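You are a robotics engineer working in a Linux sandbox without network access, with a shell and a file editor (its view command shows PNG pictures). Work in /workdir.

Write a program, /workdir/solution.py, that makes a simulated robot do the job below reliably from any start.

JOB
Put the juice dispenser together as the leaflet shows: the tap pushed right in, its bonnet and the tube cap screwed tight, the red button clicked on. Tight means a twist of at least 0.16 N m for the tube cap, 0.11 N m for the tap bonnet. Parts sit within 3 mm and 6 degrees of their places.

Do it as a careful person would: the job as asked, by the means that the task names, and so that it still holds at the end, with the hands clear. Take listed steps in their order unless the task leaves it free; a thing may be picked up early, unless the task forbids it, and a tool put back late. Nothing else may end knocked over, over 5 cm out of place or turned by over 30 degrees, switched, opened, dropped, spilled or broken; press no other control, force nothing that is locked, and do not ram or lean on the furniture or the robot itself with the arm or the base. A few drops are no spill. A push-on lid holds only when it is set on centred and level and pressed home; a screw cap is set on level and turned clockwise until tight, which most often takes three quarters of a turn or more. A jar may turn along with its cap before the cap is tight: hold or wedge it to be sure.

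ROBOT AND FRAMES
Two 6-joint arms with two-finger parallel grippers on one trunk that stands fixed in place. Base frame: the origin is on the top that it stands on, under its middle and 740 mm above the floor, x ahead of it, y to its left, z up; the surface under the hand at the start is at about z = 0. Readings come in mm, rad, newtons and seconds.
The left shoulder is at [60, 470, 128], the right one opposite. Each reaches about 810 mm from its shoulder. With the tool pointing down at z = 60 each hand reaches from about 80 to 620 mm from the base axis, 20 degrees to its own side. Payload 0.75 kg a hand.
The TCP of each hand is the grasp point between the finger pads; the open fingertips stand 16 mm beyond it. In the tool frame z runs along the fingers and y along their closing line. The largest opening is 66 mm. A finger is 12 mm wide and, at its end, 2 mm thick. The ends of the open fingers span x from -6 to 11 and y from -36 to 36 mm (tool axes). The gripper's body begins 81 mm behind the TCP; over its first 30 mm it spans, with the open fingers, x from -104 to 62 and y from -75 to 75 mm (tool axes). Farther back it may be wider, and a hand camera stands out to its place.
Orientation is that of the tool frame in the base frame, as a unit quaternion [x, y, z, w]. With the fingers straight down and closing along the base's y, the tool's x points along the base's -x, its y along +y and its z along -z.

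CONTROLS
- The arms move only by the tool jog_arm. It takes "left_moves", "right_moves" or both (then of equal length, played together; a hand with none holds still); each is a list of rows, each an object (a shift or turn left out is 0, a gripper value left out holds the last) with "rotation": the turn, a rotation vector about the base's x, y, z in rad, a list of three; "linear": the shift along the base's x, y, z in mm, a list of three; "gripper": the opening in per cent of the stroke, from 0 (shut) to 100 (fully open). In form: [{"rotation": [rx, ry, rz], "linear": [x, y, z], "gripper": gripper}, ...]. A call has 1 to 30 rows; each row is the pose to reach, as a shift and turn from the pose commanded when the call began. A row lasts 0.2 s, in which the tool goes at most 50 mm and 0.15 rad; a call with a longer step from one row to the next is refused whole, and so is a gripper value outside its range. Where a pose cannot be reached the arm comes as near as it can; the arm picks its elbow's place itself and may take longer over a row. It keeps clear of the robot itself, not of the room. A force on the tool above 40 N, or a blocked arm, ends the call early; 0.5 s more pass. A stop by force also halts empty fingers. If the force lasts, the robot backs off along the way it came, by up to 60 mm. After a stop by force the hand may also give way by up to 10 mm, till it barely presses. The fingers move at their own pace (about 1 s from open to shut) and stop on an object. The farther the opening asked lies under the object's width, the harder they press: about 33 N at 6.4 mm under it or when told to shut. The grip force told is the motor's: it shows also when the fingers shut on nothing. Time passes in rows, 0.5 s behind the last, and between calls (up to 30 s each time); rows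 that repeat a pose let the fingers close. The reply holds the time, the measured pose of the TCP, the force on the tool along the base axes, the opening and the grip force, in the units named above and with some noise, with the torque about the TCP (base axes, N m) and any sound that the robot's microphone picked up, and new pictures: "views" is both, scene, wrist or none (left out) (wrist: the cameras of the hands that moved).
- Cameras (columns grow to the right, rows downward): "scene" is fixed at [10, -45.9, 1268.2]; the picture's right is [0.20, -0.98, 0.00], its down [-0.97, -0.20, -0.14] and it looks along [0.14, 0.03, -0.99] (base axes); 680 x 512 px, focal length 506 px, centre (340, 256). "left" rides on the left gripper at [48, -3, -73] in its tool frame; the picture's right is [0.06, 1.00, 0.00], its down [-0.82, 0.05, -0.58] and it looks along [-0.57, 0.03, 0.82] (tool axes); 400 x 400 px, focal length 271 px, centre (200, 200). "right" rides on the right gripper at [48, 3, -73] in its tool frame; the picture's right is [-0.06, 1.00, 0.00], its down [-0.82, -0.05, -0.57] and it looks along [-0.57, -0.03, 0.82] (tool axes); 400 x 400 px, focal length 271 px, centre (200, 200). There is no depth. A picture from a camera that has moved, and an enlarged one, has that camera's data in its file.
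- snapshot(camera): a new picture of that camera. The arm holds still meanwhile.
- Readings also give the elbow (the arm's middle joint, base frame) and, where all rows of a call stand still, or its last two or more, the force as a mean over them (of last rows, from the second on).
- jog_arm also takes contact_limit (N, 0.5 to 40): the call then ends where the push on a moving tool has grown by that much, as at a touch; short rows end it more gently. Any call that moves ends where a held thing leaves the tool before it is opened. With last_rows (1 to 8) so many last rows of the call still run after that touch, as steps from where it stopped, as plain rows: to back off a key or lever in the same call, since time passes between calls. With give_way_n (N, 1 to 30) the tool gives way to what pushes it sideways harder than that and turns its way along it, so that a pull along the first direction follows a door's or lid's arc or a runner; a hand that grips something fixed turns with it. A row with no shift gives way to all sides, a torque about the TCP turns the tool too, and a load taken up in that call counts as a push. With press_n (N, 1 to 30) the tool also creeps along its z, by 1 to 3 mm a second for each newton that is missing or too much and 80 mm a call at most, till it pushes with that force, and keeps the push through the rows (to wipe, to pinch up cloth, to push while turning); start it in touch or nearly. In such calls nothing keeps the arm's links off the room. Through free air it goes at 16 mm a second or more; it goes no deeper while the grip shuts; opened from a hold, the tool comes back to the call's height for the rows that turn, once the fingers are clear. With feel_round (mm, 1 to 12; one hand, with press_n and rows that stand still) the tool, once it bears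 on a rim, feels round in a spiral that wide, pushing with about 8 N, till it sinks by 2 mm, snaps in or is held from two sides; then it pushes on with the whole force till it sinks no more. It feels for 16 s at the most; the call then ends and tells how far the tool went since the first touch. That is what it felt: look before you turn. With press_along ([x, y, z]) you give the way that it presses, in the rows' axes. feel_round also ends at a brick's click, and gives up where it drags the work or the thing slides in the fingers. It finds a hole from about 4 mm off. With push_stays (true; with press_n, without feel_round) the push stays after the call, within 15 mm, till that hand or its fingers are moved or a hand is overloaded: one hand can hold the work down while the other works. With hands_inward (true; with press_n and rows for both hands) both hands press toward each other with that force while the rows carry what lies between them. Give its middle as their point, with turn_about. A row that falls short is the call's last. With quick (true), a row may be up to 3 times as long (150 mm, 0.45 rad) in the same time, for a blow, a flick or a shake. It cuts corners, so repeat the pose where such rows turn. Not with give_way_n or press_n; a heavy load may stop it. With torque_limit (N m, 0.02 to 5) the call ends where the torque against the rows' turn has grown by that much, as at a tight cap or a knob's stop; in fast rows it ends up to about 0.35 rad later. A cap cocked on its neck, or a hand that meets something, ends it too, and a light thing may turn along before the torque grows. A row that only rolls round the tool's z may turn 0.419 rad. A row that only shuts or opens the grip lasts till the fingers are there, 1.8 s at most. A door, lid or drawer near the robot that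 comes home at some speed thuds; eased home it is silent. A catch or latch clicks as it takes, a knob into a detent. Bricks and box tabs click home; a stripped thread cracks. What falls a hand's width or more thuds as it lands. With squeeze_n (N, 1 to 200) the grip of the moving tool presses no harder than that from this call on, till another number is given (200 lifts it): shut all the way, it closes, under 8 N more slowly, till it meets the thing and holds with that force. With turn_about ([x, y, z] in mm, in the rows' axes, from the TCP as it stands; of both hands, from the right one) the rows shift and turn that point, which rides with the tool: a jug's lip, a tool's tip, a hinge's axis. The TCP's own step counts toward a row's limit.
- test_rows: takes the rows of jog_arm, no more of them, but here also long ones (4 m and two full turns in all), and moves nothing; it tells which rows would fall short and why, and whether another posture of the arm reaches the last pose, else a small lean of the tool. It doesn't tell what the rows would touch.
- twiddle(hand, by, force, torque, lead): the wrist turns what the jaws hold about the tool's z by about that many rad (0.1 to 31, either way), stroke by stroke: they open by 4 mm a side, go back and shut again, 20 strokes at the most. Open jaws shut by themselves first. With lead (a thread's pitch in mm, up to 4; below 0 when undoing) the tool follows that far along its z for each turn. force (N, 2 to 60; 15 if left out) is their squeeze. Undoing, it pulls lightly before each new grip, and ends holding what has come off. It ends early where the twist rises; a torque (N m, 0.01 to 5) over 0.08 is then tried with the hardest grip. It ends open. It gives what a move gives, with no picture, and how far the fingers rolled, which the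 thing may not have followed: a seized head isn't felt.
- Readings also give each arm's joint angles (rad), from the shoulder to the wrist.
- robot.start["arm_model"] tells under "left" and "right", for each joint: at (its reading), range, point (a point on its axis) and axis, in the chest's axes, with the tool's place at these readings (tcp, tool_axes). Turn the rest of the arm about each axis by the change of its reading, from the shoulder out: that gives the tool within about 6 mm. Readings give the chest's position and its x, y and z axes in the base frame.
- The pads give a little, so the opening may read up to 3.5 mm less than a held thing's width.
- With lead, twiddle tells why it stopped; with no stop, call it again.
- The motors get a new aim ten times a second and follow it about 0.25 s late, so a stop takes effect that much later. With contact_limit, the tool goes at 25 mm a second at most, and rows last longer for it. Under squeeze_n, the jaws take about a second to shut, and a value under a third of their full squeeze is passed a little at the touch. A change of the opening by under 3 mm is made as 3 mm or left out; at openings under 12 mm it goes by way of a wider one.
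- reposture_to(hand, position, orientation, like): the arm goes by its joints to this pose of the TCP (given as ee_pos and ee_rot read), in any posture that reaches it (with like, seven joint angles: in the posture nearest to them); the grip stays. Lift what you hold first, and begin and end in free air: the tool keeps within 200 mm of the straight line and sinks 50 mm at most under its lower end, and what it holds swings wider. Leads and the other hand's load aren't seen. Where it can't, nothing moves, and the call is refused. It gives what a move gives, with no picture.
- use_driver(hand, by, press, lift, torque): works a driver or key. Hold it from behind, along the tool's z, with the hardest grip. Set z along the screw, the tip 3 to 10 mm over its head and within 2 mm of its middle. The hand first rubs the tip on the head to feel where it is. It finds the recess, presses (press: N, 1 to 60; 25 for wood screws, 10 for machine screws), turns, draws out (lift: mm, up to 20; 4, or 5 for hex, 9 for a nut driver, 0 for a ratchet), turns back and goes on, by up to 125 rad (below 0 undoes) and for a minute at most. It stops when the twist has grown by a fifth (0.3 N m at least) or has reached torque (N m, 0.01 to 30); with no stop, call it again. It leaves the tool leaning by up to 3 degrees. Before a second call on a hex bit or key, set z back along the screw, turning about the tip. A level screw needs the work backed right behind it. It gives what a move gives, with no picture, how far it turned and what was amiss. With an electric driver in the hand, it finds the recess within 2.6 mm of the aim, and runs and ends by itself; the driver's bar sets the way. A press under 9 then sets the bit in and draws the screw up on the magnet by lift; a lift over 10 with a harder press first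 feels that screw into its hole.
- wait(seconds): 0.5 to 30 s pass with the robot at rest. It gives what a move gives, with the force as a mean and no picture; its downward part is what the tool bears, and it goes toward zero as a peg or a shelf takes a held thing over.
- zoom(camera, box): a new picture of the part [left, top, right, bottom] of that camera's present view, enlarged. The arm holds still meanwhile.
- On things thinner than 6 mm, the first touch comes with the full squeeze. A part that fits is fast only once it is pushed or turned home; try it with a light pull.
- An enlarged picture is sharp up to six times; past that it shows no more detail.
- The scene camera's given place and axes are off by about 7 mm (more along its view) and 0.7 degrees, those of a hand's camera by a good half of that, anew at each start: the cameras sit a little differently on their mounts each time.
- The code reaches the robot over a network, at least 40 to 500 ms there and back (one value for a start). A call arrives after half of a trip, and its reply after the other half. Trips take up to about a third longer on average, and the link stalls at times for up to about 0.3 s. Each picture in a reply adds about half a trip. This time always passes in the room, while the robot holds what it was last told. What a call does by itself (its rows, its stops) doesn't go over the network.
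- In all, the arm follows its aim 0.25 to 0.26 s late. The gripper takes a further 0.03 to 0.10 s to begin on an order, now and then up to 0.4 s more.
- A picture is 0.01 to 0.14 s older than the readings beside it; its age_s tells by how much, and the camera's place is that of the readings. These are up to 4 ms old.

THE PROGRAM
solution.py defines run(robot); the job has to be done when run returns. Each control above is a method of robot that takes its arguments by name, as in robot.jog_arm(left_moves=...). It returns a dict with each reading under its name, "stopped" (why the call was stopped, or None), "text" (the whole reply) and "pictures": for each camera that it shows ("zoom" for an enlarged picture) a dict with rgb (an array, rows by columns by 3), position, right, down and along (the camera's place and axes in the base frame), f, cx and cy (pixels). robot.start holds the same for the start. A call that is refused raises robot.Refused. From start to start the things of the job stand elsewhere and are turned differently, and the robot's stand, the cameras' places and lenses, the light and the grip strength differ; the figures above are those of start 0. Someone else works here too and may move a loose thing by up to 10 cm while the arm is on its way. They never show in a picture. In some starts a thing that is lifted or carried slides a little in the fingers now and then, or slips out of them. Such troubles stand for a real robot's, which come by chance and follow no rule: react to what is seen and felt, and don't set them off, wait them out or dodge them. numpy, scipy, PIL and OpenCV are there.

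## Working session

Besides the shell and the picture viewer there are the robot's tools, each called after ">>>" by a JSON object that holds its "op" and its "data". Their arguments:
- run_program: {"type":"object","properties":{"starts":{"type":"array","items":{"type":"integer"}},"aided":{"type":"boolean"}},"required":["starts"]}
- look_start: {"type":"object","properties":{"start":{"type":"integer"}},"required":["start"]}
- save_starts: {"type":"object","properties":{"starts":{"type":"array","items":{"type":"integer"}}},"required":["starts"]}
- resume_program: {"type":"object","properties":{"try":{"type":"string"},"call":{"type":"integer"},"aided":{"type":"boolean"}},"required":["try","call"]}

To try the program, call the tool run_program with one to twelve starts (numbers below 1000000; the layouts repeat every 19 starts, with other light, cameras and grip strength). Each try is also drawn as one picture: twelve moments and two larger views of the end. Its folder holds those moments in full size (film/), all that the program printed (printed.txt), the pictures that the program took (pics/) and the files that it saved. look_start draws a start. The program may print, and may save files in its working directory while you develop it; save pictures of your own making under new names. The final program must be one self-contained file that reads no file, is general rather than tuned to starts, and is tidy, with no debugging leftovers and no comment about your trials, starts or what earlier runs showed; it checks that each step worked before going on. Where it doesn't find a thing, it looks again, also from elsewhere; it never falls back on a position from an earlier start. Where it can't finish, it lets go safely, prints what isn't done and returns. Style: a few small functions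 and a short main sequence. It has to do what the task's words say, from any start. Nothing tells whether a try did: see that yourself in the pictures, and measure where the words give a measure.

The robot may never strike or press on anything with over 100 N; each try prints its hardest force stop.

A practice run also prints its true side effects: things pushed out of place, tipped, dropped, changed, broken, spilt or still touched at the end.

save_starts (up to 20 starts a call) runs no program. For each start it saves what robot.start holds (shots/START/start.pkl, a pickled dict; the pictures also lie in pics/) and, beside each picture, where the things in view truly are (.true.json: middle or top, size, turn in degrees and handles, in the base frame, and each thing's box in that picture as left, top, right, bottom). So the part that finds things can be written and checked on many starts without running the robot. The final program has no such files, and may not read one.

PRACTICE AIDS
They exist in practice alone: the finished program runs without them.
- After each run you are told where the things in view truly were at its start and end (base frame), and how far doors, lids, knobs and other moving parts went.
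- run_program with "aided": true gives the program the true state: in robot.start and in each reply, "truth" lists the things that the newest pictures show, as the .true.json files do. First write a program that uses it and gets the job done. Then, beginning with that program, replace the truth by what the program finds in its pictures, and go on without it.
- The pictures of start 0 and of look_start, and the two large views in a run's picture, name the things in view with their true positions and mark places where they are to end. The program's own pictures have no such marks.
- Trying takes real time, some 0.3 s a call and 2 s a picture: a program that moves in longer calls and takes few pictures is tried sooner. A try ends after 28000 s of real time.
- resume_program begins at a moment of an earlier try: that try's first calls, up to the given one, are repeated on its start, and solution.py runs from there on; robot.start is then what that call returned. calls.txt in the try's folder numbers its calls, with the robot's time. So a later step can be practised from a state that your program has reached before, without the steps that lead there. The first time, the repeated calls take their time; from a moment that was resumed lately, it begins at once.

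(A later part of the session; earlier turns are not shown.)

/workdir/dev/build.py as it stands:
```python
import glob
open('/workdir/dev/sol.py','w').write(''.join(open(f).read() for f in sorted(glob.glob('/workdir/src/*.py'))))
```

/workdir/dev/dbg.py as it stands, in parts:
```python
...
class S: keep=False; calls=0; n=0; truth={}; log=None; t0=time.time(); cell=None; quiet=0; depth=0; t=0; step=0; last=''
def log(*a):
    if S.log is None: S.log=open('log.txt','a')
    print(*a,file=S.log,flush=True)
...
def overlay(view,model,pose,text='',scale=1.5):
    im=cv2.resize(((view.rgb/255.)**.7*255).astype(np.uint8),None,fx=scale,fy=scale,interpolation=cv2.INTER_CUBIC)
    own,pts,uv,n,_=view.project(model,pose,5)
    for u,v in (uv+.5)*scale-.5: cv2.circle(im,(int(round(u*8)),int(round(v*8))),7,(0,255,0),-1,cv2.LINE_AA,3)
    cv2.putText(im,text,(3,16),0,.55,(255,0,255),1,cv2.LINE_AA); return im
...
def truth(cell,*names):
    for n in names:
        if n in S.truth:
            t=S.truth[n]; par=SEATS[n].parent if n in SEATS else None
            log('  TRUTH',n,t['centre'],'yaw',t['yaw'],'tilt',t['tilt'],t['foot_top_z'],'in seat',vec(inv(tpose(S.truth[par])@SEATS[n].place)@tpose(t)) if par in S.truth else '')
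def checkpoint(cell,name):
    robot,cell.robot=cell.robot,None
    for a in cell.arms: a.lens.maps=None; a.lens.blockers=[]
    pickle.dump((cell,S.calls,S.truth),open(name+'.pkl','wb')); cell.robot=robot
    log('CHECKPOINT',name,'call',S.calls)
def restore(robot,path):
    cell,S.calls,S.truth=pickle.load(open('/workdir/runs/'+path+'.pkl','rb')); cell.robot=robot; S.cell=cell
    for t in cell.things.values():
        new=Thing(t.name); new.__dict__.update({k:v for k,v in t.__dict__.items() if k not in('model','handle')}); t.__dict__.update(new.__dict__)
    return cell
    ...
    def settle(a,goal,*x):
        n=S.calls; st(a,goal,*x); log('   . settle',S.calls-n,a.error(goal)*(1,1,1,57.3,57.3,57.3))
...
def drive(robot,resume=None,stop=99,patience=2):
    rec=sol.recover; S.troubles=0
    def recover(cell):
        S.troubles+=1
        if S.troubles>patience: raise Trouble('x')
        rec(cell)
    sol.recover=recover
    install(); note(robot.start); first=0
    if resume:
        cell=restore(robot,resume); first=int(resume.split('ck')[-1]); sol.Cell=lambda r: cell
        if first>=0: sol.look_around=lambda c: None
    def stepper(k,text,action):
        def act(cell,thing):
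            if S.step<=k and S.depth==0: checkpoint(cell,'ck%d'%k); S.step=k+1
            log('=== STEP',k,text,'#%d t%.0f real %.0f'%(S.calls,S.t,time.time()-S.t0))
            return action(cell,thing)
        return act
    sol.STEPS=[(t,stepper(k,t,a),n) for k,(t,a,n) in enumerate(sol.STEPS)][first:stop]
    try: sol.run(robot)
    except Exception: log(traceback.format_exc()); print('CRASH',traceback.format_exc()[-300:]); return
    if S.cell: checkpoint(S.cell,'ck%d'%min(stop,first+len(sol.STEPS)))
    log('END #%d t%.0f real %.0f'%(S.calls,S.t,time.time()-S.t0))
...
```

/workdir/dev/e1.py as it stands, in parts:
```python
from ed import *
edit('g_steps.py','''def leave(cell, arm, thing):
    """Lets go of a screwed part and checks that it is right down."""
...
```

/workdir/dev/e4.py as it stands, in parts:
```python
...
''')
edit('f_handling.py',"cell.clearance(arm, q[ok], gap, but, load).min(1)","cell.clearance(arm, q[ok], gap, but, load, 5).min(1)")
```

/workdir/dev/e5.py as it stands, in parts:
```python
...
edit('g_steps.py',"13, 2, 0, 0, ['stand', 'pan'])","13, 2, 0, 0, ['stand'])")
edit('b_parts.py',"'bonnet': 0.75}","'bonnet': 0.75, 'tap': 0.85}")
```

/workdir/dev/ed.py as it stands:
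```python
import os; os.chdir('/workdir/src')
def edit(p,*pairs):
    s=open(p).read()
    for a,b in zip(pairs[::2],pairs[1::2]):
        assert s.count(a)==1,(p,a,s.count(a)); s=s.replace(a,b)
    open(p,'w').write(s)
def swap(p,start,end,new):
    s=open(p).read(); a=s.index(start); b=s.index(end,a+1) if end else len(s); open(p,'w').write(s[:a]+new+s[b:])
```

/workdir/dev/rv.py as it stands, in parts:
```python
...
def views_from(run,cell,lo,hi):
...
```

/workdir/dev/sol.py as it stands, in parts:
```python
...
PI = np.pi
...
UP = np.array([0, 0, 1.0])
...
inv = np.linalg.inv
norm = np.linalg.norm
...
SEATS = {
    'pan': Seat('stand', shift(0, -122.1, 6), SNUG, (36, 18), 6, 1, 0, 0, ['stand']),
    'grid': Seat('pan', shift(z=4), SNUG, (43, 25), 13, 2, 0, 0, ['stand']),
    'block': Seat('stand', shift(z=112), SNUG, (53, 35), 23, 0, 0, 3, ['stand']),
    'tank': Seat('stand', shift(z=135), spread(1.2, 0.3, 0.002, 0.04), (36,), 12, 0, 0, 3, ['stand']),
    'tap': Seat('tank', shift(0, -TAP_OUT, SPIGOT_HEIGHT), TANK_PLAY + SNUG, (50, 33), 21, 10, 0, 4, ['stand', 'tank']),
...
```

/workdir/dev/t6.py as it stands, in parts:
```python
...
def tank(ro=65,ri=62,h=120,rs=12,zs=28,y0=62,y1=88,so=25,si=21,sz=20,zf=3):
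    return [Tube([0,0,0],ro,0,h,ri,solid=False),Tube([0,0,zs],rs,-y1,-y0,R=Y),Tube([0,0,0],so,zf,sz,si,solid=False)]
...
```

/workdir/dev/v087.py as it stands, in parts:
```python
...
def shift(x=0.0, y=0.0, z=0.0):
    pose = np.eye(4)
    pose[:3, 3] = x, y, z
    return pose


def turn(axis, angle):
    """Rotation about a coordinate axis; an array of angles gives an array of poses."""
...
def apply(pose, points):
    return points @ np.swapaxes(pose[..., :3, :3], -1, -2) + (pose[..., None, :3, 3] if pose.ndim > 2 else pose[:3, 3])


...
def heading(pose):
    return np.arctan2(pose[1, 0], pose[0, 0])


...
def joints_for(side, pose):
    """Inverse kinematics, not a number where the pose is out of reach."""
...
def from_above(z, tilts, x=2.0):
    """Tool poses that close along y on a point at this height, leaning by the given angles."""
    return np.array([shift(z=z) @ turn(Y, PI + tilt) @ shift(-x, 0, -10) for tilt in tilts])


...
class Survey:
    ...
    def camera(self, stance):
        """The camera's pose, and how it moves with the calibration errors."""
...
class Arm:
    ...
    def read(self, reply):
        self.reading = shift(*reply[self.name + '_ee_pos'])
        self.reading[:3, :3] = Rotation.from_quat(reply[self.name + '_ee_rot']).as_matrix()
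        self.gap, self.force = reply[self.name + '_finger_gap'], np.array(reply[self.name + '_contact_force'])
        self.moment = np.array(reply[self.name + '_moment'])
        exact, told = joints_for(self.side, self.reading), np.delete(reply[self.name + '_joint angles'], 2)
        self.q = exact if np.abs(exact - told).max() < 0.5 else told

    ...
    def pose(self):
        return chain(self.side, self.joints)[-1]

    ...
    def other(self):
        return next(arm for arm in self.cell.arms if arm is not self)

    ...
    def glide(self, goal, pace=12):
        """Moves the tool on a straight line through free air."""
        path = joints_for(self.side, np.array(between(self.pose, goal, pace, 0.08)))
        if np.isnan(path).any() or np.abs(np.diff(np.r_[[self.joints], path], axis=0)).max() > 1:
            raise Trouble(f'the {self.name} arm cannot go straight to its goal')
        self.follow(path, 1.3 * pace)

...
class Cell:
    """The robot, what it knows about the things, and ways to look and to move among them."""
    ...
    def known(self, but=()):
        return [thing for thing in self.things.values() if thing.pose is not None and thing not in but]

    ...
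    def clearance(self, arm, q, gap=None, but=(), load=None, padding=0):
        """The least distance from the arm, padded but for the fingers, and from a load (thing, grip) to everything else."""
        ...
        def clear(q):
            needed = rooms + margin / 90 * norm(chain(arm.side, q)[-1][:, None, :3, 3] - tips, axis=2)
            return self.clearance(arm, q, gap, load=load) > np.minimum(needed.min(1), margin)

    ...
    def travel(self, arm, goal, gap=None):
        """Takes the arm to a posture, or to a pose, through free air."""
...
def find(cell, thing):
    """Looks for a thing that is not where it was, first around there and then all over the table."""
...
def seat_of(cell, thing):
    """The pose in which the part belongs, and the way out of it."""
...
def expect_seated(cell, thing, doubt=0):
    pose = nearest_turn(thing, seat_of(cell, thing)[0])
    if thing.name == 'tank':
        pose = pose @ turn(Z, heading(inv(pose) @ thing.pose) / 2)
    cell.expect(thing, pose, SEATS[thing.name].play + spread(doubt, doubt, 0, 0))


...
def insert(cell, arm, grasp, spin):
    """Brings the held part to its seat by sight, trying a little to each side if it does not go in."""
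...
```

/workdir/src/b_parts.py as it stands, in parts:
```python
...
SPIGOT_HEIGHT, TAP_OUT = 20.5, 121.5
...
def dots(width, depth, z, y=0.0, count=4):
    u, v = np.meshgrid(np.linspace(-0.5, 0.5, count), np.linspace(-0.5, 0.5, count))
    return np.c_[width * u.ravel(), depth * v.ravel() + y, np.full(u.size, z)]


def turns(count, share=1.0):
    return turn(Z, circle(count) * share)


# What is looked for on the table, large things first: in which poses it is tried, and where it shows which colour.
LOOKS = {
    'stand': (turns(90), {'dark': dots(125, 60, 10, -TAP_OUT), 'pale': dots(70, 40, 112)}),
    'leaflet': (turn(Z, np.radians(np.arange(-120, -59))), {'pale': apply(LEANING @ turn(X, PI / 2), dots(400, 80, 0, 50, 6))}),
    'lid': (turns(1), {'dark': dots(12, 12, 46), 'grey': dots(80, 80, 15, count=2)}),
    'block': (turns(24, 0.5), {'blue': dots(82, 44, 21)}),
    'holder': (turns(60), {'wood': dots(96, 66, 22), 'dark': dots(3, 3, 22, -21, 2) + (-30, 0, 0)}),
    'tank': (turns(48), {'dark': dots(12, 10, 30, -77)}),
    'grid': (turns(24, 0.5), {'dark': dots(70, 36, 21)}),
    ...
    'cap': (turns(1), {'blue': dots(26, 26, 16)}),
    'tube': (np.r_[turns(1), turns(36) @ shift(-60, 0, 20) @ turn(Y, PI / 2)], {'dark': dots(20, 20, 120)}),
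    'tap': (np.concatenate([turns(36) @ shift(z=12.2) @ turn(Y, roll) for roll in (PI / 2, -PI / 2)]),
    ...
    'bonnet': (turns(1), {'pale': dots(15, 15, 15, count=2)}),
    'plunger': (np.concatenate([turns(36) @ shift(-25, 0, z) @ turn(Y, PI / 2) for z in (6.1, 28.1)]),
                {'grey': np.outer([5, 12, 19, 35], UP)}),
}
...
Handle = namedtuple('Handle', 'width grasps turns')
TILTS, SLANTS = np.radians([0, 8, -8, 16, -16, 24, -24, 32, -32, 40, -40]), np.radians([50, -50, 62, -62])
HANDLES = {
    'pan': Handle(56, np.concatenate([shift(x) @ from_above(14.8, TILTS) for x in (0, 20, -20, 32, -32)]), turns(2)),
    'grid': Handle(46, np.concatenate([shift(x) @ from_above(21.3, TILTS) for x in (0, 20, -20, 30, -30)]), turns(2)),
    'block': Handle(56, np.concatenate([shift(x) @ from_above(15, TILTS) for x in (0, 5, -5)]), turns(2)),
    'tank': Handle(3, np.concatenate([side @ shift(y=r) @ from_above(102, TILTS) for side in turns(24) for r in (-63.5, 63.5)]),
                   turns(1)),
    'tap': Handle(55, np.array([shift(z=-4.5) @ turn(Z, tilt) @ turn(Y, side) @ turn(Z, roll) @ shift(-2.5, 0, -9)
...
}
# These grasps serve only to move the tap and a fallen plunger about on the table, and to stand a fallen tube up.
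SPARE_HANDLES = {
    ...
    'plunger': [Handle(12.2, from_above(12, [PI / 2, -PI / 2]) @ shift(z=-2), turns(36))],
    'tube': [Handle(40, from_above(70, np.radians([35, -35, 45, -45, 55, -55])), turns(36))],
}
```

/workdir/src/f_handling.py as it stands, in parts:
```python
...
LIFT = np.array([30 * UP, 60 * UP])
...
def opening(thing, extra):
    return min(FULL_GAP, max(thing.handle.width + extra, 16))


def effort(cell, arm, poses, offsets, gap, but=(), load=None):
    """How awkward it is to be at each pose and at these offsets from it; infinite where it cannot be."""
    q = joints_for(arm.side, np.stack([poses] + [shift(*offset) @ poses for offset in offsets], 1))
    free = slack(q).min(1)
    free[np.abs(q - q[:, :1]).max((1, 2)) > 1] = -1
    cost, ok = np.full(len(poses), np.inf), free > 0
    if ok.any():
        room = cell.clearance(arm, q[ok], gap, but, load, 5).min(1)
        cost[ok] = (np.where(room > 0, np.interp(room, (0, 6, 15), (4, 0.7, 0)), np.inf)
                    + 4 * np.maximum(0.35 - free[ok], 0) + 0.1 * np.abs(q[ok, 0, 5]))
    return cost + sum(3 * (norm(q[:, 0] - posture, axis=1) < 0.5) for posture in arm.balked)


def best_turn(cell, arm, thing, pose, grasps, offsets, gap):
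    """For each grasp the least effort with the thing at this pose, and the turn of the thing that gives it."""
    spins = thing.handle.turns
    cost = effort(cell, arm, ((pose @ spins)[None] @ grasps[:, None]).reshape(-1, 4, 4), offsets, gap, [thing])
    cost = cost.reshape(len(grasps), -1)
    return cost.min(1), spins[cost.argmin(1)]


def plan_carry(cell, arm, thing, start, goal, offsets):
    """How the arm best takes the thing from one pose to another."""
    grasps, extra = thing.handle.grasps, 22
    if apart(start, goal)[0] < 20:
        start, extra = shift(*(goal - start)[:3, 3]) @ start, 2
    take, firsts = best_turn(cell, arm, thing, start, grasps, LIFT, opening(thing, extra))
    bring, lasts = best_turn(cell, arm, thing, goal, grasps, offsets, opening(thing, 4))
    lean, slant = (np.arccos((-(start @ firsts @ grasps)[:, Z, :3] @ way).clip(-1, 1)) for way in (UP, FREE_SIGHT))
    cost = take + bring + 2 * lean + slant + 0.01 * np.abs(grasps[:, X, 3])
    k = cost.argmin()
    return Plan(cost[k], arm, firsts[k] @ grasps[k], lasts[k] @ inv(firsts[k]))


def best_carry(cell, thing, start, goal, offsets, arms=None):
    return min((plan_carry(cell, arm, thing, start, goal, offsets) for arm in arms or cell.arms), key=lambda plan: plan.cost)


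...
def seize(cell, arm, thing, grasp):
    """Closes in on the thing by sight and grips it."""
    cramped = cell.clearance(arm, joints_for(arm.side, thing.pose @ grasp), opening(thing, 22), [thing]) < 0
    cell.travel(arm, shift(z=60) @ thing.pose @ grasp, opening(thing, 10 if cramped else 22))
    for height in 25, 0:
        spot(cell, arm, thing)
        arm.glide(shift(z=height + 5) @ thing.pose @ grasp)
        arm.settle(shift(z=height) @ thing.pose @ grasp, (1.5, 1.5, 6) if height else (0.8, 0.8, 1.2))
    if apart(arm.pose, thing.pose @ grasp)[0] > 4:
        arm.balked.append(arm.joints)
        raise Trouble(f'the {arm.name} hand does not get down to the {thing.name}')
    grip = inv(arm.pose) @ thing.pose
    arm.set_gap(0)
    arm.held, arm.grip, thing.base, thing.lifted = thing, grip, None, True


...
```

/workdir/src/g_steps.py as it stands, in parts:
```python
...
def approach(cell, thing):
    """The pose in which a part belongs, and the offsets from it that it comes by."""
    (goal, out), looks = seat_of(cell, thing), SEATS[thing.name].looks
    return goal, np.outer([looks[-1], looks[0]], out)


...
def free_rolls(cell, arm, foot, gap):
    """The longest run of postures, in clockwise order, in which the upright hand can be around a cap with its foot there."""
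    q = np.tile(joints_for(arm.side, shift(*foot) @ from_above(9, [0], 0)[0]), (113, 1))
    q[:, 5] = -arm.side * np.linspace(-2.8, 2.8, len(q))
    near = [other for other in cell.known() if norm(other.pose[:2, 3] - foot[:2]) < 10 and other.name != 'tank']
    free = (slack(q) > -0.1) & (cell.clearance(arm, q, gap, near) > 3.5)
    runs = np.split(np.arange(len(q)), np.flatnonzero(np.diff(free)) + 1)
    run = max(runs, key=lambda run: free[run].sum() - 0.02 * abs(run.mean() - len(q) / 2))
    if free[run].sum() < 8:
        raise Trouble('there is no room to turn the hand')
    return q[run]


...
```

```bash
cd /workdir/dev; cat > t32.py <<'E'
from dbg import *
import glob
for f in sorted(glob.glob('/workdir/runs/08[0-6]*/ck9.pkl')):
    cell=restore(None,f[14:-4]); T=cell.things
    c8=restore(None,f[14:-5]+'8').things
    print(f[14:26],'bonnet-tank before',apply(inv(c8['tank'].pose),c8['bonnet'].pose[:3,3]),'after',apply(inv(T['tank'].pose),T['bonnet'].pose[:3,3]),'tank tilt',np.degrees(T['tank'].pose[:2,2]),'tank in stand',apply(inv(T['stand'].pose),T['tank'].pose[:3,3]))
arm=cell.left; tank=T['tank']; tank.pose=shift(*tank.pose[:3,3])@turn(Z,heading(tank.pose))
for d,h in (121.5,37.5),(121.5,31.5),(124,37.5),(121.5,41):
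    foot=apply(tank.pose,np.array([0,-d,h]))
    q=np.tile(joints_for(1,shift(*foot)@from_above(9,[0],0)[0]),(57,1)); q[:,5]=-np.linspace(-2.8,2.8,57)
    but=[t for t in cell.known() if t is not tank]
    print(d,h,cell.clearance(arm,q,41.6,but).round().astype(int).tolist())
E
python3 t32.py
```

```text
080_start102 bonnet-tank before [  -1.9 -122.    37.8] after [  -0.1 -122.4   30.6] tank tilt [0.4 0.1] tank in stand [ -0.5   0.5 134.8]
080_start103 bonnet-tank before [  -3.7 -124.3   37.3] after [  -2.2 -124.9   30.9] tank tilt [-0.2  0.2] tank in stand [ -0.4   2.  135. ]
080_start105 bonnet-tank before [   0.6 -124.8   37.7] after [  -1.7 -124.2   30.8] tank tilt [0.3 0.2] tank in stand [  0.2   1.5 134.9]
080_start108 bonnet-tank before [  -2.2 -122.3   36.8] after [  -1.  -123.1   31.7] tank tilt [0.5 0.3] tank in stand [ -0.5   1.7 134.9]
085_start109 bonnet-tank before [  -0.2 -122.1   36. ] after [  -1.1 -123.4   30.3] tank tilt [ 0.2 -0.2] tank in stand [ -0.3   1.8 134.9]
085_start110 bonnet-tank before [   0.7 -124.2   37.2] after [   0.9 -123.2   31.9] tank tilt [-0.1 -0. ] tank in stand [ -0.3   1.9 135. ]
085_start111 bonnet-tank before [  -1.4 -121.7   37.2] after [  -0.8 -123.5   31.1] tank tilt [-0.4 -0.2] tank in stand [  0.1   2.  134.9]
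085_start112 bonnet-tank before [  -5.5 -123.2   39.5] after [  -2.6 -123.6   31.3] tank tilt [-0.2 -0.1] tank in stand [  0.9   1.7 135. ]
086_start113 bonnet-tank before [  -2.7 -122.    36.9] after [  -1.8 -122.7   30.9] tank tilt [-0.6 -0.1] tank in stand [  0.    1.4 135. ]
086_start114 bonnet-tank before [  -0.6 -124.6   37.1] after [  -1.2 -123.1   31.2] tank tilt [ 0.3 -0.2] tank in stand [ -0.1   0.6 134.8]
086_start115 bonnet-tank before [  -4.9 -124.2   36.1] after [  -1.7 -123.    30.5] tank tilt [-0.3 -0.1] tank in stand [  0.1   1.5 134.9]
086_start117 bonnet-tank before [  -3.  -123.6   37.4] after [  -0.1 -122.9   30.7] tank tilt [ 0.3 -0. ] tank in stand [ -1.2   1.2 134.7]
121.5 37.5 [4, 7, 11, 12, 7, 4, 0, -1, -1, -1, -1, 0, 3, 7, 11, 11, 10, 10, 10, 10, 10, 10, 11, 8, 4, 0, -1, -1, -1, -1, 0, 3, 7, 11, 12, 8, 5, 2, 1, 0, 1, 2, 5, 8, 12, 16, 21, 25, 27, 30, 30, 28, 25, 22, 17, 12, 8]
121.5 31.5 [4, 7, 9, 9, 7, 4, 0, -1, -1, -1, -1, 0, 3, 7, 6, 5, 4, 4, 4, 4, 4, 5, 6, 8, 4, 0, -1, -1, -1, -1, 0, 3, 6, 9, 9, 7, 5, 2, 1, 0, 1, 2, 5, 8, 12, 16, 21, 25, 27, 30, 30, 28, 25, 22, 17, 12, 8]
124 37.5 [7, 10, 13, 14, 10, 6, 3, 1, -1, -1, 0, 2, 5, 9, 13, 11, 11, 10, 10, 10, 11, 11, 12, 10, 6, 3, 0, -1, -1, 0, 2, 5, 9, 13, 15, 11, 7, 5, 3, 3, 3, 5, 7, 10, 14, 19, 23, 27, 30, 33, 33, 30, 27, 24, 19, 15, 11]
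121.5 41 [4, 7, 11, 12, 8, 4, 0, -1, 0, 0, -1, 0, 3, 7, 11, 14, 14, 13, 13, 13, 13, 14, 12, 8, 4, 0, -1, 0, 0, -1, 0, 3, 7, 11, 12, 8, 5, 2, 1, 0, 1, 2, 5, 8, 12, 16, 21, 25, 27, 30, 30, 28, 25, 22, 17, 12, 8]
```

```bash
cd /workdir/dev; cat > e6.py <<'E'
from ed import *
edit('g_steps.py',
'''    q = np.tile(joints_for(arm.side, shift(*foot) @ from_above(9, [0], 0)[0]), (113, 1))
''','''    tank = cell.things['tank']
    out = (foot - tank.pose[:3, 3]) * (1, 1, 0)
    # The tank has play in the stand and goes along with its tap.
    tank.pose = shift(*out * (1 - TAP_OUT / max(norm(out), TAP_OUT))) @ tank.pose
    q = np.tile(joints_for(arm.side, shift(*foot) @ from_above(9, [0], 0)[0]), (113, 1))
''',"and other.name != 'tank']","and other is not tank]")
edit('b_parts.py',
"""    'tank': (turns(48), {'dark': dots(12, 10, 30, -77)}),""",
"""    'tank': (np.concatenate([turns(48)] + [on_side(65) @ turn(Z, roll) for roll in np.radians(np.linspace(39, -219, 14))]),
             {'dark': dots(12, 10, 26, -77)}),""",
"turns(36) @ shift(-60, 0, 20) @ turn(Y, PI / 2)]","on_side(20)]",
'''# What is looked for on the table''','''def on_side(radius, length=120):
    """Poses of a cylinder that lies on the table."""
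    return turns(36) @ shift(-length / 2, 0, radius) @ turn(Y, PI / 2)


# What is looked for on the table''',
"""(np.concatenate([turns(36) @ shift(-25, 0, z) @ turn(Y, PI / 2) for z in (6.1, 28.1)]),
                {'grey'""","""(np.r_[on_side(6.1, 50), shift(z=22) @ on_side(6.1, 50)], {'grey'""")
edit('f_handling.py',
'''def effort(cell''','''def open_side(thing, pose):
    """The side that the fingers come from: above, or through the mouth of the tank, however that lies."""
    return pose[:3, Z] if thing.name == 'tank' else UP


def effort(cell''',
"best_turn(cell, arm, thing, start, grasps, LIFT, opening(thing, extra))",
"best_turn(cell, arm, thing, start, grasps, np.outer((30, 60), open_side(thing, start)), opening(thing, extra))",
'''    cell.travel(arm, shift(z=60) @ thing.pose @ grasp, opening(thing, 10 if cramped else 22))''',
'''    way = open_side(thing, thing.pose)
    cell.travel(arm, shift(*60 * way) @ thing.pose @ grasp, opening(thing, 10 if cramped else 22))''',
"arm.glide(shift(z=height + 5) @ thing.pose @ grasp)","arm.glide(shift(*(height + 5) * way) @ thing.pose @ grasp)",
"arm.settle(shift(z=height) @ thing.pose @ grasp,","arm.settle(shift(*height * way) @ thing.pose @ grasp,")
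E
PYTHONPATH=. python3 e6.py; python3 build.py; cat > t33.py <<'E'
from dbg import *
import time
cell=restore(None,'085_start111/ck4'); T=cell.things; tank=T['tank']
print({n:t.pose[:3,3].round().tolist() for n,t in T.items() if t.pose is not None})
rng=np.random.default_rng(1)
def handle(t,z=102): return Handle(3, np.concatenate([side @ shift(y=r) @ from_above(z, np.radians(t)) for side in turns(24) for r in (-63.5, 63.5)]),turns(1))
for x,y in (552,248),(450,300),(330,330),(450,120),(300,450):
    row=[]
    for yaw in range(0,360,30):
        P=shift(x,y)@on_side(65)[yaw//10]@turn(Z,.68); tank.pose=P; r=''
        tank.handle=handle([40,-40,32,-32]); r+='%4.1f'%best_carry(cell,tank,P,*approach(cell,tank)).cost
        for h in handle([40,-40,32,-32]),handle([55,-55]):
            tank.handle=h
            r+='/%.1f'%min(best_carry(cell,tank,P,shift(380,290)@s,LIFT).cost for s in turns(8))
        row.append(r)
    print(x,y,' '.join(row),flush=True)
E
time OMP_NUM_THREADS=1 python3 t33.py
```

```text
{'stand': [251.0, 69.0, 1.0], 'pan': [130.0, 82.0, 5.0], 'grid': [128.0, 84.0, 9.0], 'block': [250.0, 69.0, 112.0], 'tank': [386.0, 320.0, 0.0], 'tap': [349.0, -506.0, 12.0], 'plunger': [136.0, -341.0, 10.0], 'bonnet': [170.0, -186.0, -0.0], 'button': [187.0, -420.0, -0.0], 'tube': [470.0, -107.0, 0.0], 'cap': [337.0, -197.0, 0.0], 'lid': [361.0, -323.0, -0.0], 'holder': [169.0, -316.0, -0.0], 'leaflet': [561.0, -388.0, 0.0], 'pole': [0.0, 0.0, 0.0]}
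552 248  inf/inf/inf  inf/inf/inf  3.5/3.2/2.2  2.8/2.9/2.2  2.9/2.9/2.2  3.0/3.1/2.5  3.1/3.2/2.3  3.4/3.4/2.3  3.1/3.2/2.3  inf/inf/3.0  inf/inf/inf  inf/inf/inf
450 300  inf/inf/inf  inf/4.1/2.5  3.0/2.9/2.1  2.8/2.8/2.1  2.8/2.9/2.2  3.1/3.1/2.5  2.9/2.9/2.6  2.9/2.9/2.3  2.9/2.9/2.2  3.3/3.4/2.3  inf/inf/3.2  inf/inf/inf
330 330  4.4/4.2/2.3  3.4/3.1/2.1  2.8/2.8/2.1  2.8/2.8/2.1  2.9/2.9/2.3  inf/inf/3.8  3.3/3.1/2.3  3.0/3.0/2.3  3.3/3.3/2.2  3.5/3.5/2.1  4.0/4.0/2.3  inf/inf/2.7
450 120  inf/inf/inf  5.4/4.0/2.5  2.8/2.9/2.1  2.8/2.9/2.2  2.9/3.0/2.3  3.6/3.7/2.9  inf/inf/inf  inf/inf/inf  inf/inf/inf  inf/inf/inf  inf/inf/inf  inf/inf/inf
300 450  3.8/3.8/2.0  3.5/3.4/2.0  2.9/2.9/2.1  2.8/2.8/2.1  2.9/2.9/2.3  3.9/4.0/2.5  inf/inf/7.6  3.3/3.1/2.2  2.8/2.8/2.1  2.8/2.8/2.1  2.8/2.8/2.1  3.5/3.5/2.0
real	2m44.497s
user	2m30.463s
sys	0m12.060s
```

```bash
cd /workdir/dev; cat > e7.py <<'E'
from ed import *
edit('b_parts.py',
"""    'tank': Handle(3, np.concatenate([side @ shift(y=r) @ from_above(102, TILTS) for side in turns(24) for r in (-63.5, 63.5)]),
                   turns(1)),""","""    'tank': Handle(3, np.concatenate([wall @ from_above(102, TILTS) for wall in TANK_WALL]), turns(1)),""",
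"""HANDLES = {
    'pan'""","""TANK_WALL = [side @ shift(y=r) for side in turns(24) for r in (-63.5, 63.5)]
HANDLES = {
    'pan'""",
"and to stand a fallen tube up.","and to stand a fallen tube or tank up.",
"""    'tube': [Handle(40""","""    'tank': [Handle(3, np.concatenate([wall @ from_above(105, np.radians([55, -55])) for wall in TANK_WALL]), turns(1))],
    'tube': [Handle(40""")
E
PYTHONPATH=. python3 e7.py; python3 build.py; cat >> dbg.py <<'E'
def fresh(robot):
    st=dict(robot.start); st['pictures']={n:robot.snapshot(camera=n)['pictures'][n] for n in('left','right')}
    w=robot.wait(seconds=0.5); st.update({k:v for k,v in w.items() if k.startswith(('left_','right_'))})
    robot.start.update(st); return Cell(robot)
def take_over(robot,first,done,lifted,stop=99,patience=6):
    cell=fresh(robot); la=sol.look_around
    def look_around(c):
        for n in lifted: c.things[n].lifted=True
        looks=dict(sol.LOOKS)
        for n in done: del sol.LOOKS[n]
        la(c); sol.LOOKS.clear(); sol.LOOKS.update(looks)
        for n in done:
            t=c.things[n]; t.pose=seat_of(c,t)[0]; expect_seated(c,t); t.base=c.things[SEATS[n].parent]
    sol.look_around=look_around; sol.Cell=lambda r: cell; S.first=first
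    drive(robot,stop=stop,patience=patience)
E
sed -i 's/install(); note(robot.start); first=0/install(); note(robot.start); first=getattr(S,"first",0)/' dbg.py
cat > ../solution.py <<'E'
import sys; sys.path.insert(0,'/workdir/dev')
from dbg import *
def run(robot):
    S.keep=True; S.calls=358; take_over(robot,4,['pan','grid','block'],['tank'],stop=5)
E
```

```text
(no output)
```

>>> {"op": "resume_program", "data": {"try": "087_start201", "call": 355, "aided": true}}

```text
start 201: the program ran to its end; ended at 906 s after 63 calls; force stops 0; side effects: none; picture: runs/097_start201/film.png
truly, at the start (base frame, mm): dispenser stand middle [350.0, 10.0, 74.0], turned -95.0 degrees; drip pan middle [162.0, 106.0, 8.0], turned 78.0 degrees; drip grid middle [251.0, 210.0, 11.0], turned -19.0 degrees; cooling block middle [137.0, 323.0, 11.0], turned -126.0 degrees; juice tank middle [390.0, 260.0, 60.0], turned -11.0 degrees; tap body middle [190.0, -385.0, 12.0], turned -37.0 degrees; valve plunger middle [259.0, -297.0, 35.0], turned -93.0 degrees; ice tube middle [450.0, -119.0, 60.0], turned -110.0 degrees; tank lid middle [380.0, -451.0, 24.0], turned 178.0 degrees; tap bonnet middle [183.0, -110.0, 8.0], turned 132.0 degrees; tap button middle [136.0, -247.0, 8.0], turned -72.0 degrees; tube cap middle [296.0, -127.0, 8.0], turned -88.0 degrees; tap holder middle [282.0, -263.0, 14.0], turned -93.0 degrees; leaflet middle [601.0, -291.0, 133.0], turned -88.0 degrees
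truly, at the end (base frame, mm): dispenser stand middle [206.0, 61.0, 74.0], turned -90.0 degrees; drip pan middle [129.0, 60.0, 14.0], turned -90.0 degrees; drip grid middle [129.0, 61.0, 21.0], turned 90.0 degrees; cooling block middle [250.0, 61.0, 123.0], turned 90.0 degrees; juice tank middle [552.0, 248.0, 58.0], turned 164.0 degrees; tap body middle [190.0, -385.0, 12.0], turned -37.0 degrees; valve plunger middle [259.0, -297.0, 35.0], turned -93.0 degrees; ice tube middle [450.0, -119.0, 60.0], turned -110.0 degrees; tank lid middle [380.0, -451.0, 24.0], turned 178.0 degrees; tap bonnet middle [183.0, -110.0, 8.0], turned 132.0 degrees; tap button middle [136.0, -247.0, 8.0], turned -72.0 degrees
CRASH ^^^^^^^^^
  File "/workdir/dev/dbg.py", line 72, in checkpoint
    pickle.dump((cell,S.calls,S.truth),open(name+'.pkl','wb')); cell.robot=robot
    ~~~~~~~~~~~^^^^^^^^^^^^^^^^^^^^^^^^^^^^^^^^^^^^^^^^^^^^^^^
_pickle.PicklingError: Can't pickle <class 'sol.Cell'>: it's not the same object as sol.Cell
```

```bash
cd /workdir/dev; grep "search tank" ../runs/097*/log.txt; ./lg 097 "=== STEP" "END" | head -90
```

```text
  search tank [ 491.2 -166.9   65.1] yaw 111 err [ -57.6 -404.1   67.1]
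```

```bash
cd /workdir/dev; python3 - <<'E'
s=open('dbg.py').read()
s=s.replace("""    cell=fresh(robot); la=sol.look_around
    def look_around(c):
        for n in lifted: c.things[n].lifted=True
        looks=dict(sol.LOOKS)
        for n in done: del sol.LOOKS[n]
""","""    fresh(robot); la=sol.look_around
    def look_around(c):
        looks=dict(sol.LOOKS)
        for n in done+list(lifted): del sol.LOOKS[n]
""").replace("""    sol.look_around=look_around; sol.Cell=lambda r: cell; S.first=first
""","""        for n,at in lifted.items():
            t=c.things[n]; t.lifted=True; t.pose=shift(*at); checkpoint(c,'lost_ck%d'%first); sol.find(c,t)
    sol.look_around=look_around; S.first=first
""").replace("cell=restore(robot,resume); first=int(resume.split('ck')[-1]); sol.Cell=lambda r: cell","cell=restore(robot,resume); first=int(resume.split('ck')[-1]); sol.Cell=lambda r: setattr(sol,'Cell',Cell) or cell")
open('dbg.py','w').write(s)
E
cat > ../solution.py <<'E'
import sys; sys.path.insert(0,'/workdir/dev')
from dbg import *
def run(robot):
    sup=sol.support
    def support(cell,views,thing,pose):
        r=sup(cell,views,thing,pose)
        if thing.name=='tank': log('  support',pose[:3,3],pose[:3,2],'%.2f'%r[0],len(r[1]))
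        return r
    sol.support=support
    S.keep=True; S.calls=358; take_over(robot,4,['pan','grid','block'],{'tank':(340,220,150)},stop=5,patience=3)
E
```

```text
(no output)
```

>>> {"op": "resume_program", "data": {"try": "087_start201", "call": 355, "aided": true}}

```text
start 201: the program ran to its end; ended at 1452 s after 225 calls; force stops 0; side effects: none; picture: runs/098_start201/film.png
truly, at the start (base frame, mm): dispenser stand middle [350.0, 10.0, 74.0], turned -95.0 degrees; drip pan middle [162.0, 106.0, 8.0], turned 78.0 degrees; drip grid middle [251.0, 210.0, 11.0], turned -19.0 degrees; cooling block middle [137.0, 323.0, 11.0], turned -126.0 degrees; juice tank middle [390.0, 260.0, 60.0], turned -11.0 degrees; tap body middle [190.0, -385.0, 12.0], turned -37.0 degrees; valve plunger middle [259.0, -297.0, 35.0], turned -93.0 degrees; ice tube middle [450.0, -119.0, 60.0], turned -110.0 degrees; tank lid middle [380.0, -451.0, 24.0], turned 178.0 degrees; tap bonnet middle [183.0, -110.0, 8.0], turned 132.0 degrees; tap button middle [136.0, -247.0, 8.0], turned -72.0 degrees; tube cap middle [296.0, -127.0, 8.0], turned -88.0 degrees; tap holder middle [282.0, -263.0, 14.0], turned -93.0 degrees; leaflet middle [601.0, -291.0, 133.0], turned -88.0 degrees
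truly, at the end (base frame, mm): dispenser stand middle [206.0, 61.0, 74.0], turned -90.0 degrees; drip pan middle [129.0, 60.0, 14.0], turned -90.0 degrees; drip grid middle [129.0, 61.0, 21.0], turned 90.0 degrees; cooling block middle [250.0, 61.0, 123.0], turned 90.0 degrees; juice tank middle [552.0, 248.0, 58.0], turned 164.0 degrees; tap body middle [190.0, -385.0, 12.0], turned -37.0 degrees; valve plunger middle [259.0, -297.0, 35.0], turned -93.0 degrees; ice tube middle [450.0, -119.0, 60.0], turned -110.0 degrees; tank lid middle [380.0, -451.0, 24.0], turned 178.0 degrees; tap bonnet middle [183.0, -110.0, 8.0], turned 132.0 degrees; tap button middle [136.0, -247.0, 8.0], turned -72.0 degrees
tank: no arm can move the tank as needed
tank: the tank is not where it was
tank: the tank is not properly in the hand
tank: no arm can move the tank as needed
tank: x
Stopped: too much goes wrong with the tank. Not done: fit the tank
```

```bash
cd /workdir/dev; ./lg 098 "CHECKPOINT lost" "END" | head -120
```

```text
CHECKPOINT lost_ck4 call 425
-> find tank #425 t949
--> search #437 t996
 support [211.6 136.9 65. ] [0.2 1. 0. ] 0.13 0
 support [200. 132. 65.] [0. 1. 0.] 0.22 1
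 support [447.1 116.4 65. ] [-1. -0.2 0. ] 0.14 1
 support [239.5 135.6 65. ] [0.3 0.9 0. ] 0.28 3
 support [258. 157.4 65. ] [0.8 0.6 0. ] 0.13 0
 search tank MISSING
--> station_views #437 t996
--> search #463 t1042
 support [456. -200.6 65. ] [0.8 0.6 0. ] 0.37 1
 support [457.4 -86. 65. ] [0.6 -0.8 0. ] 0.46 2
 support [440. -278. 65.] [1. 0. 0.] 0.27 1
 support [211.6 136.9 65. ] [0.2 1. 0. ] 0.18 1
 support [200. 132. 65.] [0. 1. 0.] 0.29 3
 support [560. 598. 65.] [-0. -1. 0.] 0.40 4
 search tank [457.7 -87.3 65. ] yaw -140 err [-91.2 -324.4 67. ]
CHECKPOINT ck4 call 463
=== STEP 4 fit the tank #463 t1042
> fetch tank #463 t1042
-> move tank #463 t1042
XXXX move raised: no arm can move the tank as needed ['move']
> recover #463 t1042
 fit 12 rest ok l stand score 0.75 n 576 sur 1.3 moved [-0.8 0.9 0.1 0.4 -0.3 0. ] vs truth [0.8 -3.5 -0.1 -0.2 0. 0.2]
 fit 13 rest ok l stand score 0.69 n 392 sur 1.3 moved [-0.3 -1.6 -0. 0.1 -0.2 -0. ] vs truth [0.3 -5. -0.4 -0.4 0. 0.2]
 fit 14 rest FAIL r tank score 0.17 n 306 sur 1.7 moved [2. 1.2 -1.8 -4.3 -2.3 -2. ] vs truth [0.4 336.9 64.9 -96.4 -27.7 66.3]
 fit 15 rest ok r tank score 0.18 n 363 sur 0.9 moved [1.7 2.3 0.9 -1.2 -0.4 1. ] vs truth [-2.3 337.7 64.2 -95.9 -22. 67.1]
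 fit 16 rest FAIL r tank score 0.17 n 308 sur 0.8 moved [-0. -0.3 -0. 0.3 -0.1 -0.1] vs truth [-2.1 337.7 64.5 -95.5 -22. 67.1]
-> find tank #484 t1135
--> search #495 t1166
 support [502. -180. 65.] [-1. 0. 0.] 0.35 2
 support [513.1 -208.4 65. ] [-1. 0.2 0. ] 0.26 1
 support [504. -150. 65.] [-1. 0. 0.] 0.24 1
 support [519.1 -188.4 65. ] [-1. 0.2 0. ] 0.22 1
 support [471.4 -318. 65. ] [0.6 0.8 0. ] 0.32 1
 support [384. -232. 65.] [1. 0. 0.] 0.20 1
 search tank [502.8 -178.6 65.1] yaw 91 err [-46.1 -415.7 67.1]
=== STEP 4 fit the tank #495 t1166
> fetch tank #495 t1166
-> pick left tank #495 t1166
 fit 17 rest FAIL l tank score 0.09 n 128 sur 0.4 moved [-0.7 1.5 -1.3 -0.5 -0.2 0. ] vs truth [-72. 413.5 67.2 -29.1 85. -2.5]
XXXX pick raised: the tank is not where it was ['pick', 'seize', 'spot']
> recover #498 t1188
 fit 18 rest ok l stand score 0.72 n 484 sur 0.7 moved [0.4 1.4 0.2 0.1 -0.2 -0.1] vs truth [0.7 -3.7 -0.2 -0.2 -0.2 0.1]
 fit 19 rest ok l stand score 0.66 n 411 sur 1.1 moved [0.6 -1.5 0.1 -0.1 -0.1 0. ] vs truth [1. -5.1 -0.4 -0.4 -0.2 0.1]
 fit 20 rest ok r tank score 0.25 n 433 sur 2.4 moved [2.4 -8.7 2.5 2.2 -0.8 0.5] vs truth [-65.5 404.7 67.9 -26.5 84.3 -4. ]
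 fit 21 rest FAIL r tank score 0.16 n 361 sur 0.5 moved [0.5 -0.3 -0.3 -0.1 -0.1 -0.7] vs truth [-66. 404.5 67.5 -27.1 84.1 -4.4]
 fit 22 rest FAIL r tank score 0.11 n 586 sur 2.7 moved [-0.9 -3. -0.1 0.6 0. 0.1] vs truth [-65.3 402.5 69.7 -26. 84.3 -4.3]
-> find tank #519 t1249
--> search #531 t1288
 support [548.4 -375.5 65. ] [-0.9 -0.3 0. ] 0.31 1
 support [482. -220. 65.] [0. 1. 0.] 0.42 1
 search tank [480.6 -219.6 65. ] yaw 3 err [-68.3 -456.7 67. ]
=== STEP 4 fit the tank #531 t1288
> fetch tank #531 t1288
-> pick left tank #531 t1288
 fit 23 rest ok l tank score 0.33 n 157 sur 2.9 moved [-14.3 4.8 3.5 0.3 0.7 0.1] vs truth [-46. 459.5 66.3 -8.1 114.9 -111.6]
 fit 24 rest ok l tank score 0.31 n 213 sur 1.4 moved [-6.2 1.6 3.4 -0.1 0.5 0. ] vs truth [-39.2 458.2 66. -7.6 115.3 -111.7]
XXXX pick raised: the tank is not properly in the hand ['pick', 'check_hold']
> recover #543 t1316
 fit 25 rest ok l stand score 0.70 n 475 sur 0.8 moved [0.2 1.4 0.3 0.2 -0.2 -0.1] vs truth [1.2 -3.8 -0.2 -0.2 -0.4 0.1]
 fit 26 rest ok l stand score 0.67 n 487 sur 1.5 moved [0.5 0.2 1.5 -0.1 -0.1 0.2] vs truth [1.3 -3.9 0.7 -0.4 -0.4 0.2]
 fit 27 rest ok r tank score 0.20 n 463 sur 2.6 moved [2.5 5.2 -6.5 -1.9 0.7 2.1] vs truth [-37.3 467.5 108.5 -2.7 119.4 -108. ]
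 fit 28 rest FAIL r tank score 0.14 n 423 sur 2.0 moved [1.7 1.6 -1. -0.1 0.4 -0.1] vs truth [-38.7 467.7 106.7 -2.4 119.8 -108.2]
 fit 29 rest FAIL r tank score 0.17 n 439 sur 3.4 moved [4.8 0.9 3.2 0. -0.6 -0.3] vs truth [-40.6 462.8 106.4 -3.5 119. -108. ]
-> find tank #565 t1375
--> search #576 t1418
 support [413.6 -151.5 65. ] [0.9 -0.3 0. ] 0.35 2
 support [495.1 -271.6 65. ] [-1. -0.2 0. ] 0.23 1
 support [421.6 -127.5 65. ] [0.9 -0.3 0. ] 0.40 2
 support [491.1 -209.6 65. ] [-1. -0.2 0. ] 0.28 1
 search tank [426.4 -128.7 65. ] yaw -111 err [-122.5 -365.8 67. ]
=== STEP 4 fit the tank #576 t1418
> fetch tank #576 t1418
-> move tank #576 t1418
XXXX move raised: no arm can move the tank as needed ['move']
> recover #576 t1418
XXXX recover raised: x ['recover']
> let_go #576 t1418
CHECKPOINT ck5 call 580
```

```bash
cd /workdir/dev; cat rv.py; ls ../runs/098*/pics/*.png | xargs -n1 basename | sed 's/.png//' | tr '\n' ' '; paste <(grep -E "snapshot|zoom" ../runs/098*/calls.txt | awk '$1>355') <(ls ../runs/098*/pics/*.png | xargs -n1 basename | sort -n | grep -v ^000) | head -50 | awk '{printf "%s:%s ",$1,$5}'
```

```text
import json,glob,types
from dbg import *
def views_from(run,cell,lo,hi):
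    out=[]
    for f in sorted(glob.glob('/workdir/runs/%s/pics/*.json'%run)):
        n,side=f.split('/')[-1][:-5].split('_')[:2]
        if not lo<=int(n)<=hi or side not in('left','right'): continue
        arm=getattr(cell,side); p=json.load(open(f)); p['rgb']=cv2.imread(f[:-4]+'png')[...,::-1]
        u,_,v=np.linalg.svd(np.c_[p['right'],p['down'],p['along']]); cam=shift(*p['position']); cam[:3,:3]=u@v
        a=types.SimpleNamespace(side=arm.side,reading=cam@inv(arm.lens.stance.mount)); a.q=joints_for(arm.side,a.reading)
        view=View(p,a); mount=cell.survey.mount(view.stance)
        for s in -1,1:
            c=apply(inv(mount),finger_corners(66,s,1.2))
            for x,y in zip(c[:8],c[1:]): view.cover(np.r_[x,y])
        out.append(view)
    return out
if __name__=='__main__':
    for d in sorted(glob.glob('/workdir/runs/%s*/ck0.pkl'%sys.argv[1])):
        run=d.split('/')[-2]; cell=restore(None,run+'/ck0'); views=views_from(run,cell,1,200)[:12]; t=cell.things[sys.argv[2]]; old=t.pose; t0=time.time()
        res=[]; sp=sol.support
        def sup(c,v,th,pose):
            r=sp(c,v,th,pose); res.append('%.2f%s'%(r[0],'U' if pose[2,2]>.5 else 'D' if pose[2,2]<-.5 else 'L')); return r
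        sol.support=sup; search(cell,views,[t]); sol.support=sp
        print(run,t.pose is not None and (t.pose-old)[:3,3],*res,'%.0fs'%(time.time()-t0),flush=True)
401_left 402_left 403_right 408_left 410_left 412_left 414_left 416_left 418_left 421_right 423_right 425_right 427_right 429_right 432_right 435_left 437_left 440_left 442_left 446_left 448_left 452_right 455_right 457_right 459_right 463_right 465_right 470_right 473_right 477_left 479_left 481_left 486_left 490_left 492_left 494_left 496_left 498_left 500_left 503_right 506_right 508_right 510_right 512_right 514_right 521_left 525_left 530_right 533_right 537_right 539_right 541_right 545_right 547_right 552_left 561_left 565_left 570_right 572_right 574_right 576_right 578_right 582_right 584_right 589_left 593_left 599_left 608_left 611_left 617_right 620_right 622_right 624_right 626_right 629_right 631_right 356:401_left.png 357:402_left.png 362:403_right.png 364:408_left.png 366:410_left.png 368:412_left.png 370:414_left.png 372:416_left.png 375:418_left.png 377:421_right.png 379:423_right.png 381:425_right.png 383:427_right.png 385:429_right.png 388:432_right.png 390:435_left.png 392:437_left.png 394:440_left.png 398:442_left.png 400:446_left.png 404:448_left.png 406:452_right.png 408:455_right.png 410:457_right.png 414:459_right.png 416:463_right.png 420:465_right.png 423:470_right.png 427:473_right.png 429:477_left.png 431:479_left.png 435:481_left.png 439:486_left.png 441:490_left.png 443:492_left.png 445:494_left.png 447:496_left.png 449:498_left.png 452:500_left.png 454:503_right.png 456:506_right.png 458:508_right.png 460:510_right.png 462:512_right.png 469:514_right.png 472:521_left.png 477:525_left.png 480:530_right.png 484:533_right.png 486:537_right.png 
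```

```bash
cd /workdir/dev; cat > t34.py <<'E'
from rv import *
run='098_start201'; cell=restore(None,run+'/lost_ck4'); views=views_from(run,cell,477,514); t=cell.things['tank']
print(len(views), S.truth['tank'])
ims=[]
P=shift(556,240)@turn(Z,np.radians(74))@on_side(65)[0]@turn(Z,.68)
for v in views:
    into=inv(cell.survey.camera(v.stance)[0]); ims.append(overlay(v,t.model,into@P,'',0.9))
W=np.vstack([np.hstack(ims[k:k+4]) for k in range(0,16,4)]); cv2.imwrite('/workdir/pics/a.png',W[...,::-1])
E
python3 t34.py
```

```text
16 {'name': 'juice tank', 'centre': [552.0, 248.0, 58.0], 'size': [130.0, 153.0, 120.0], 'yaw': 164.0, 'tilt': 90, 'foot_top_z': [-41.0, 157.0]}
```

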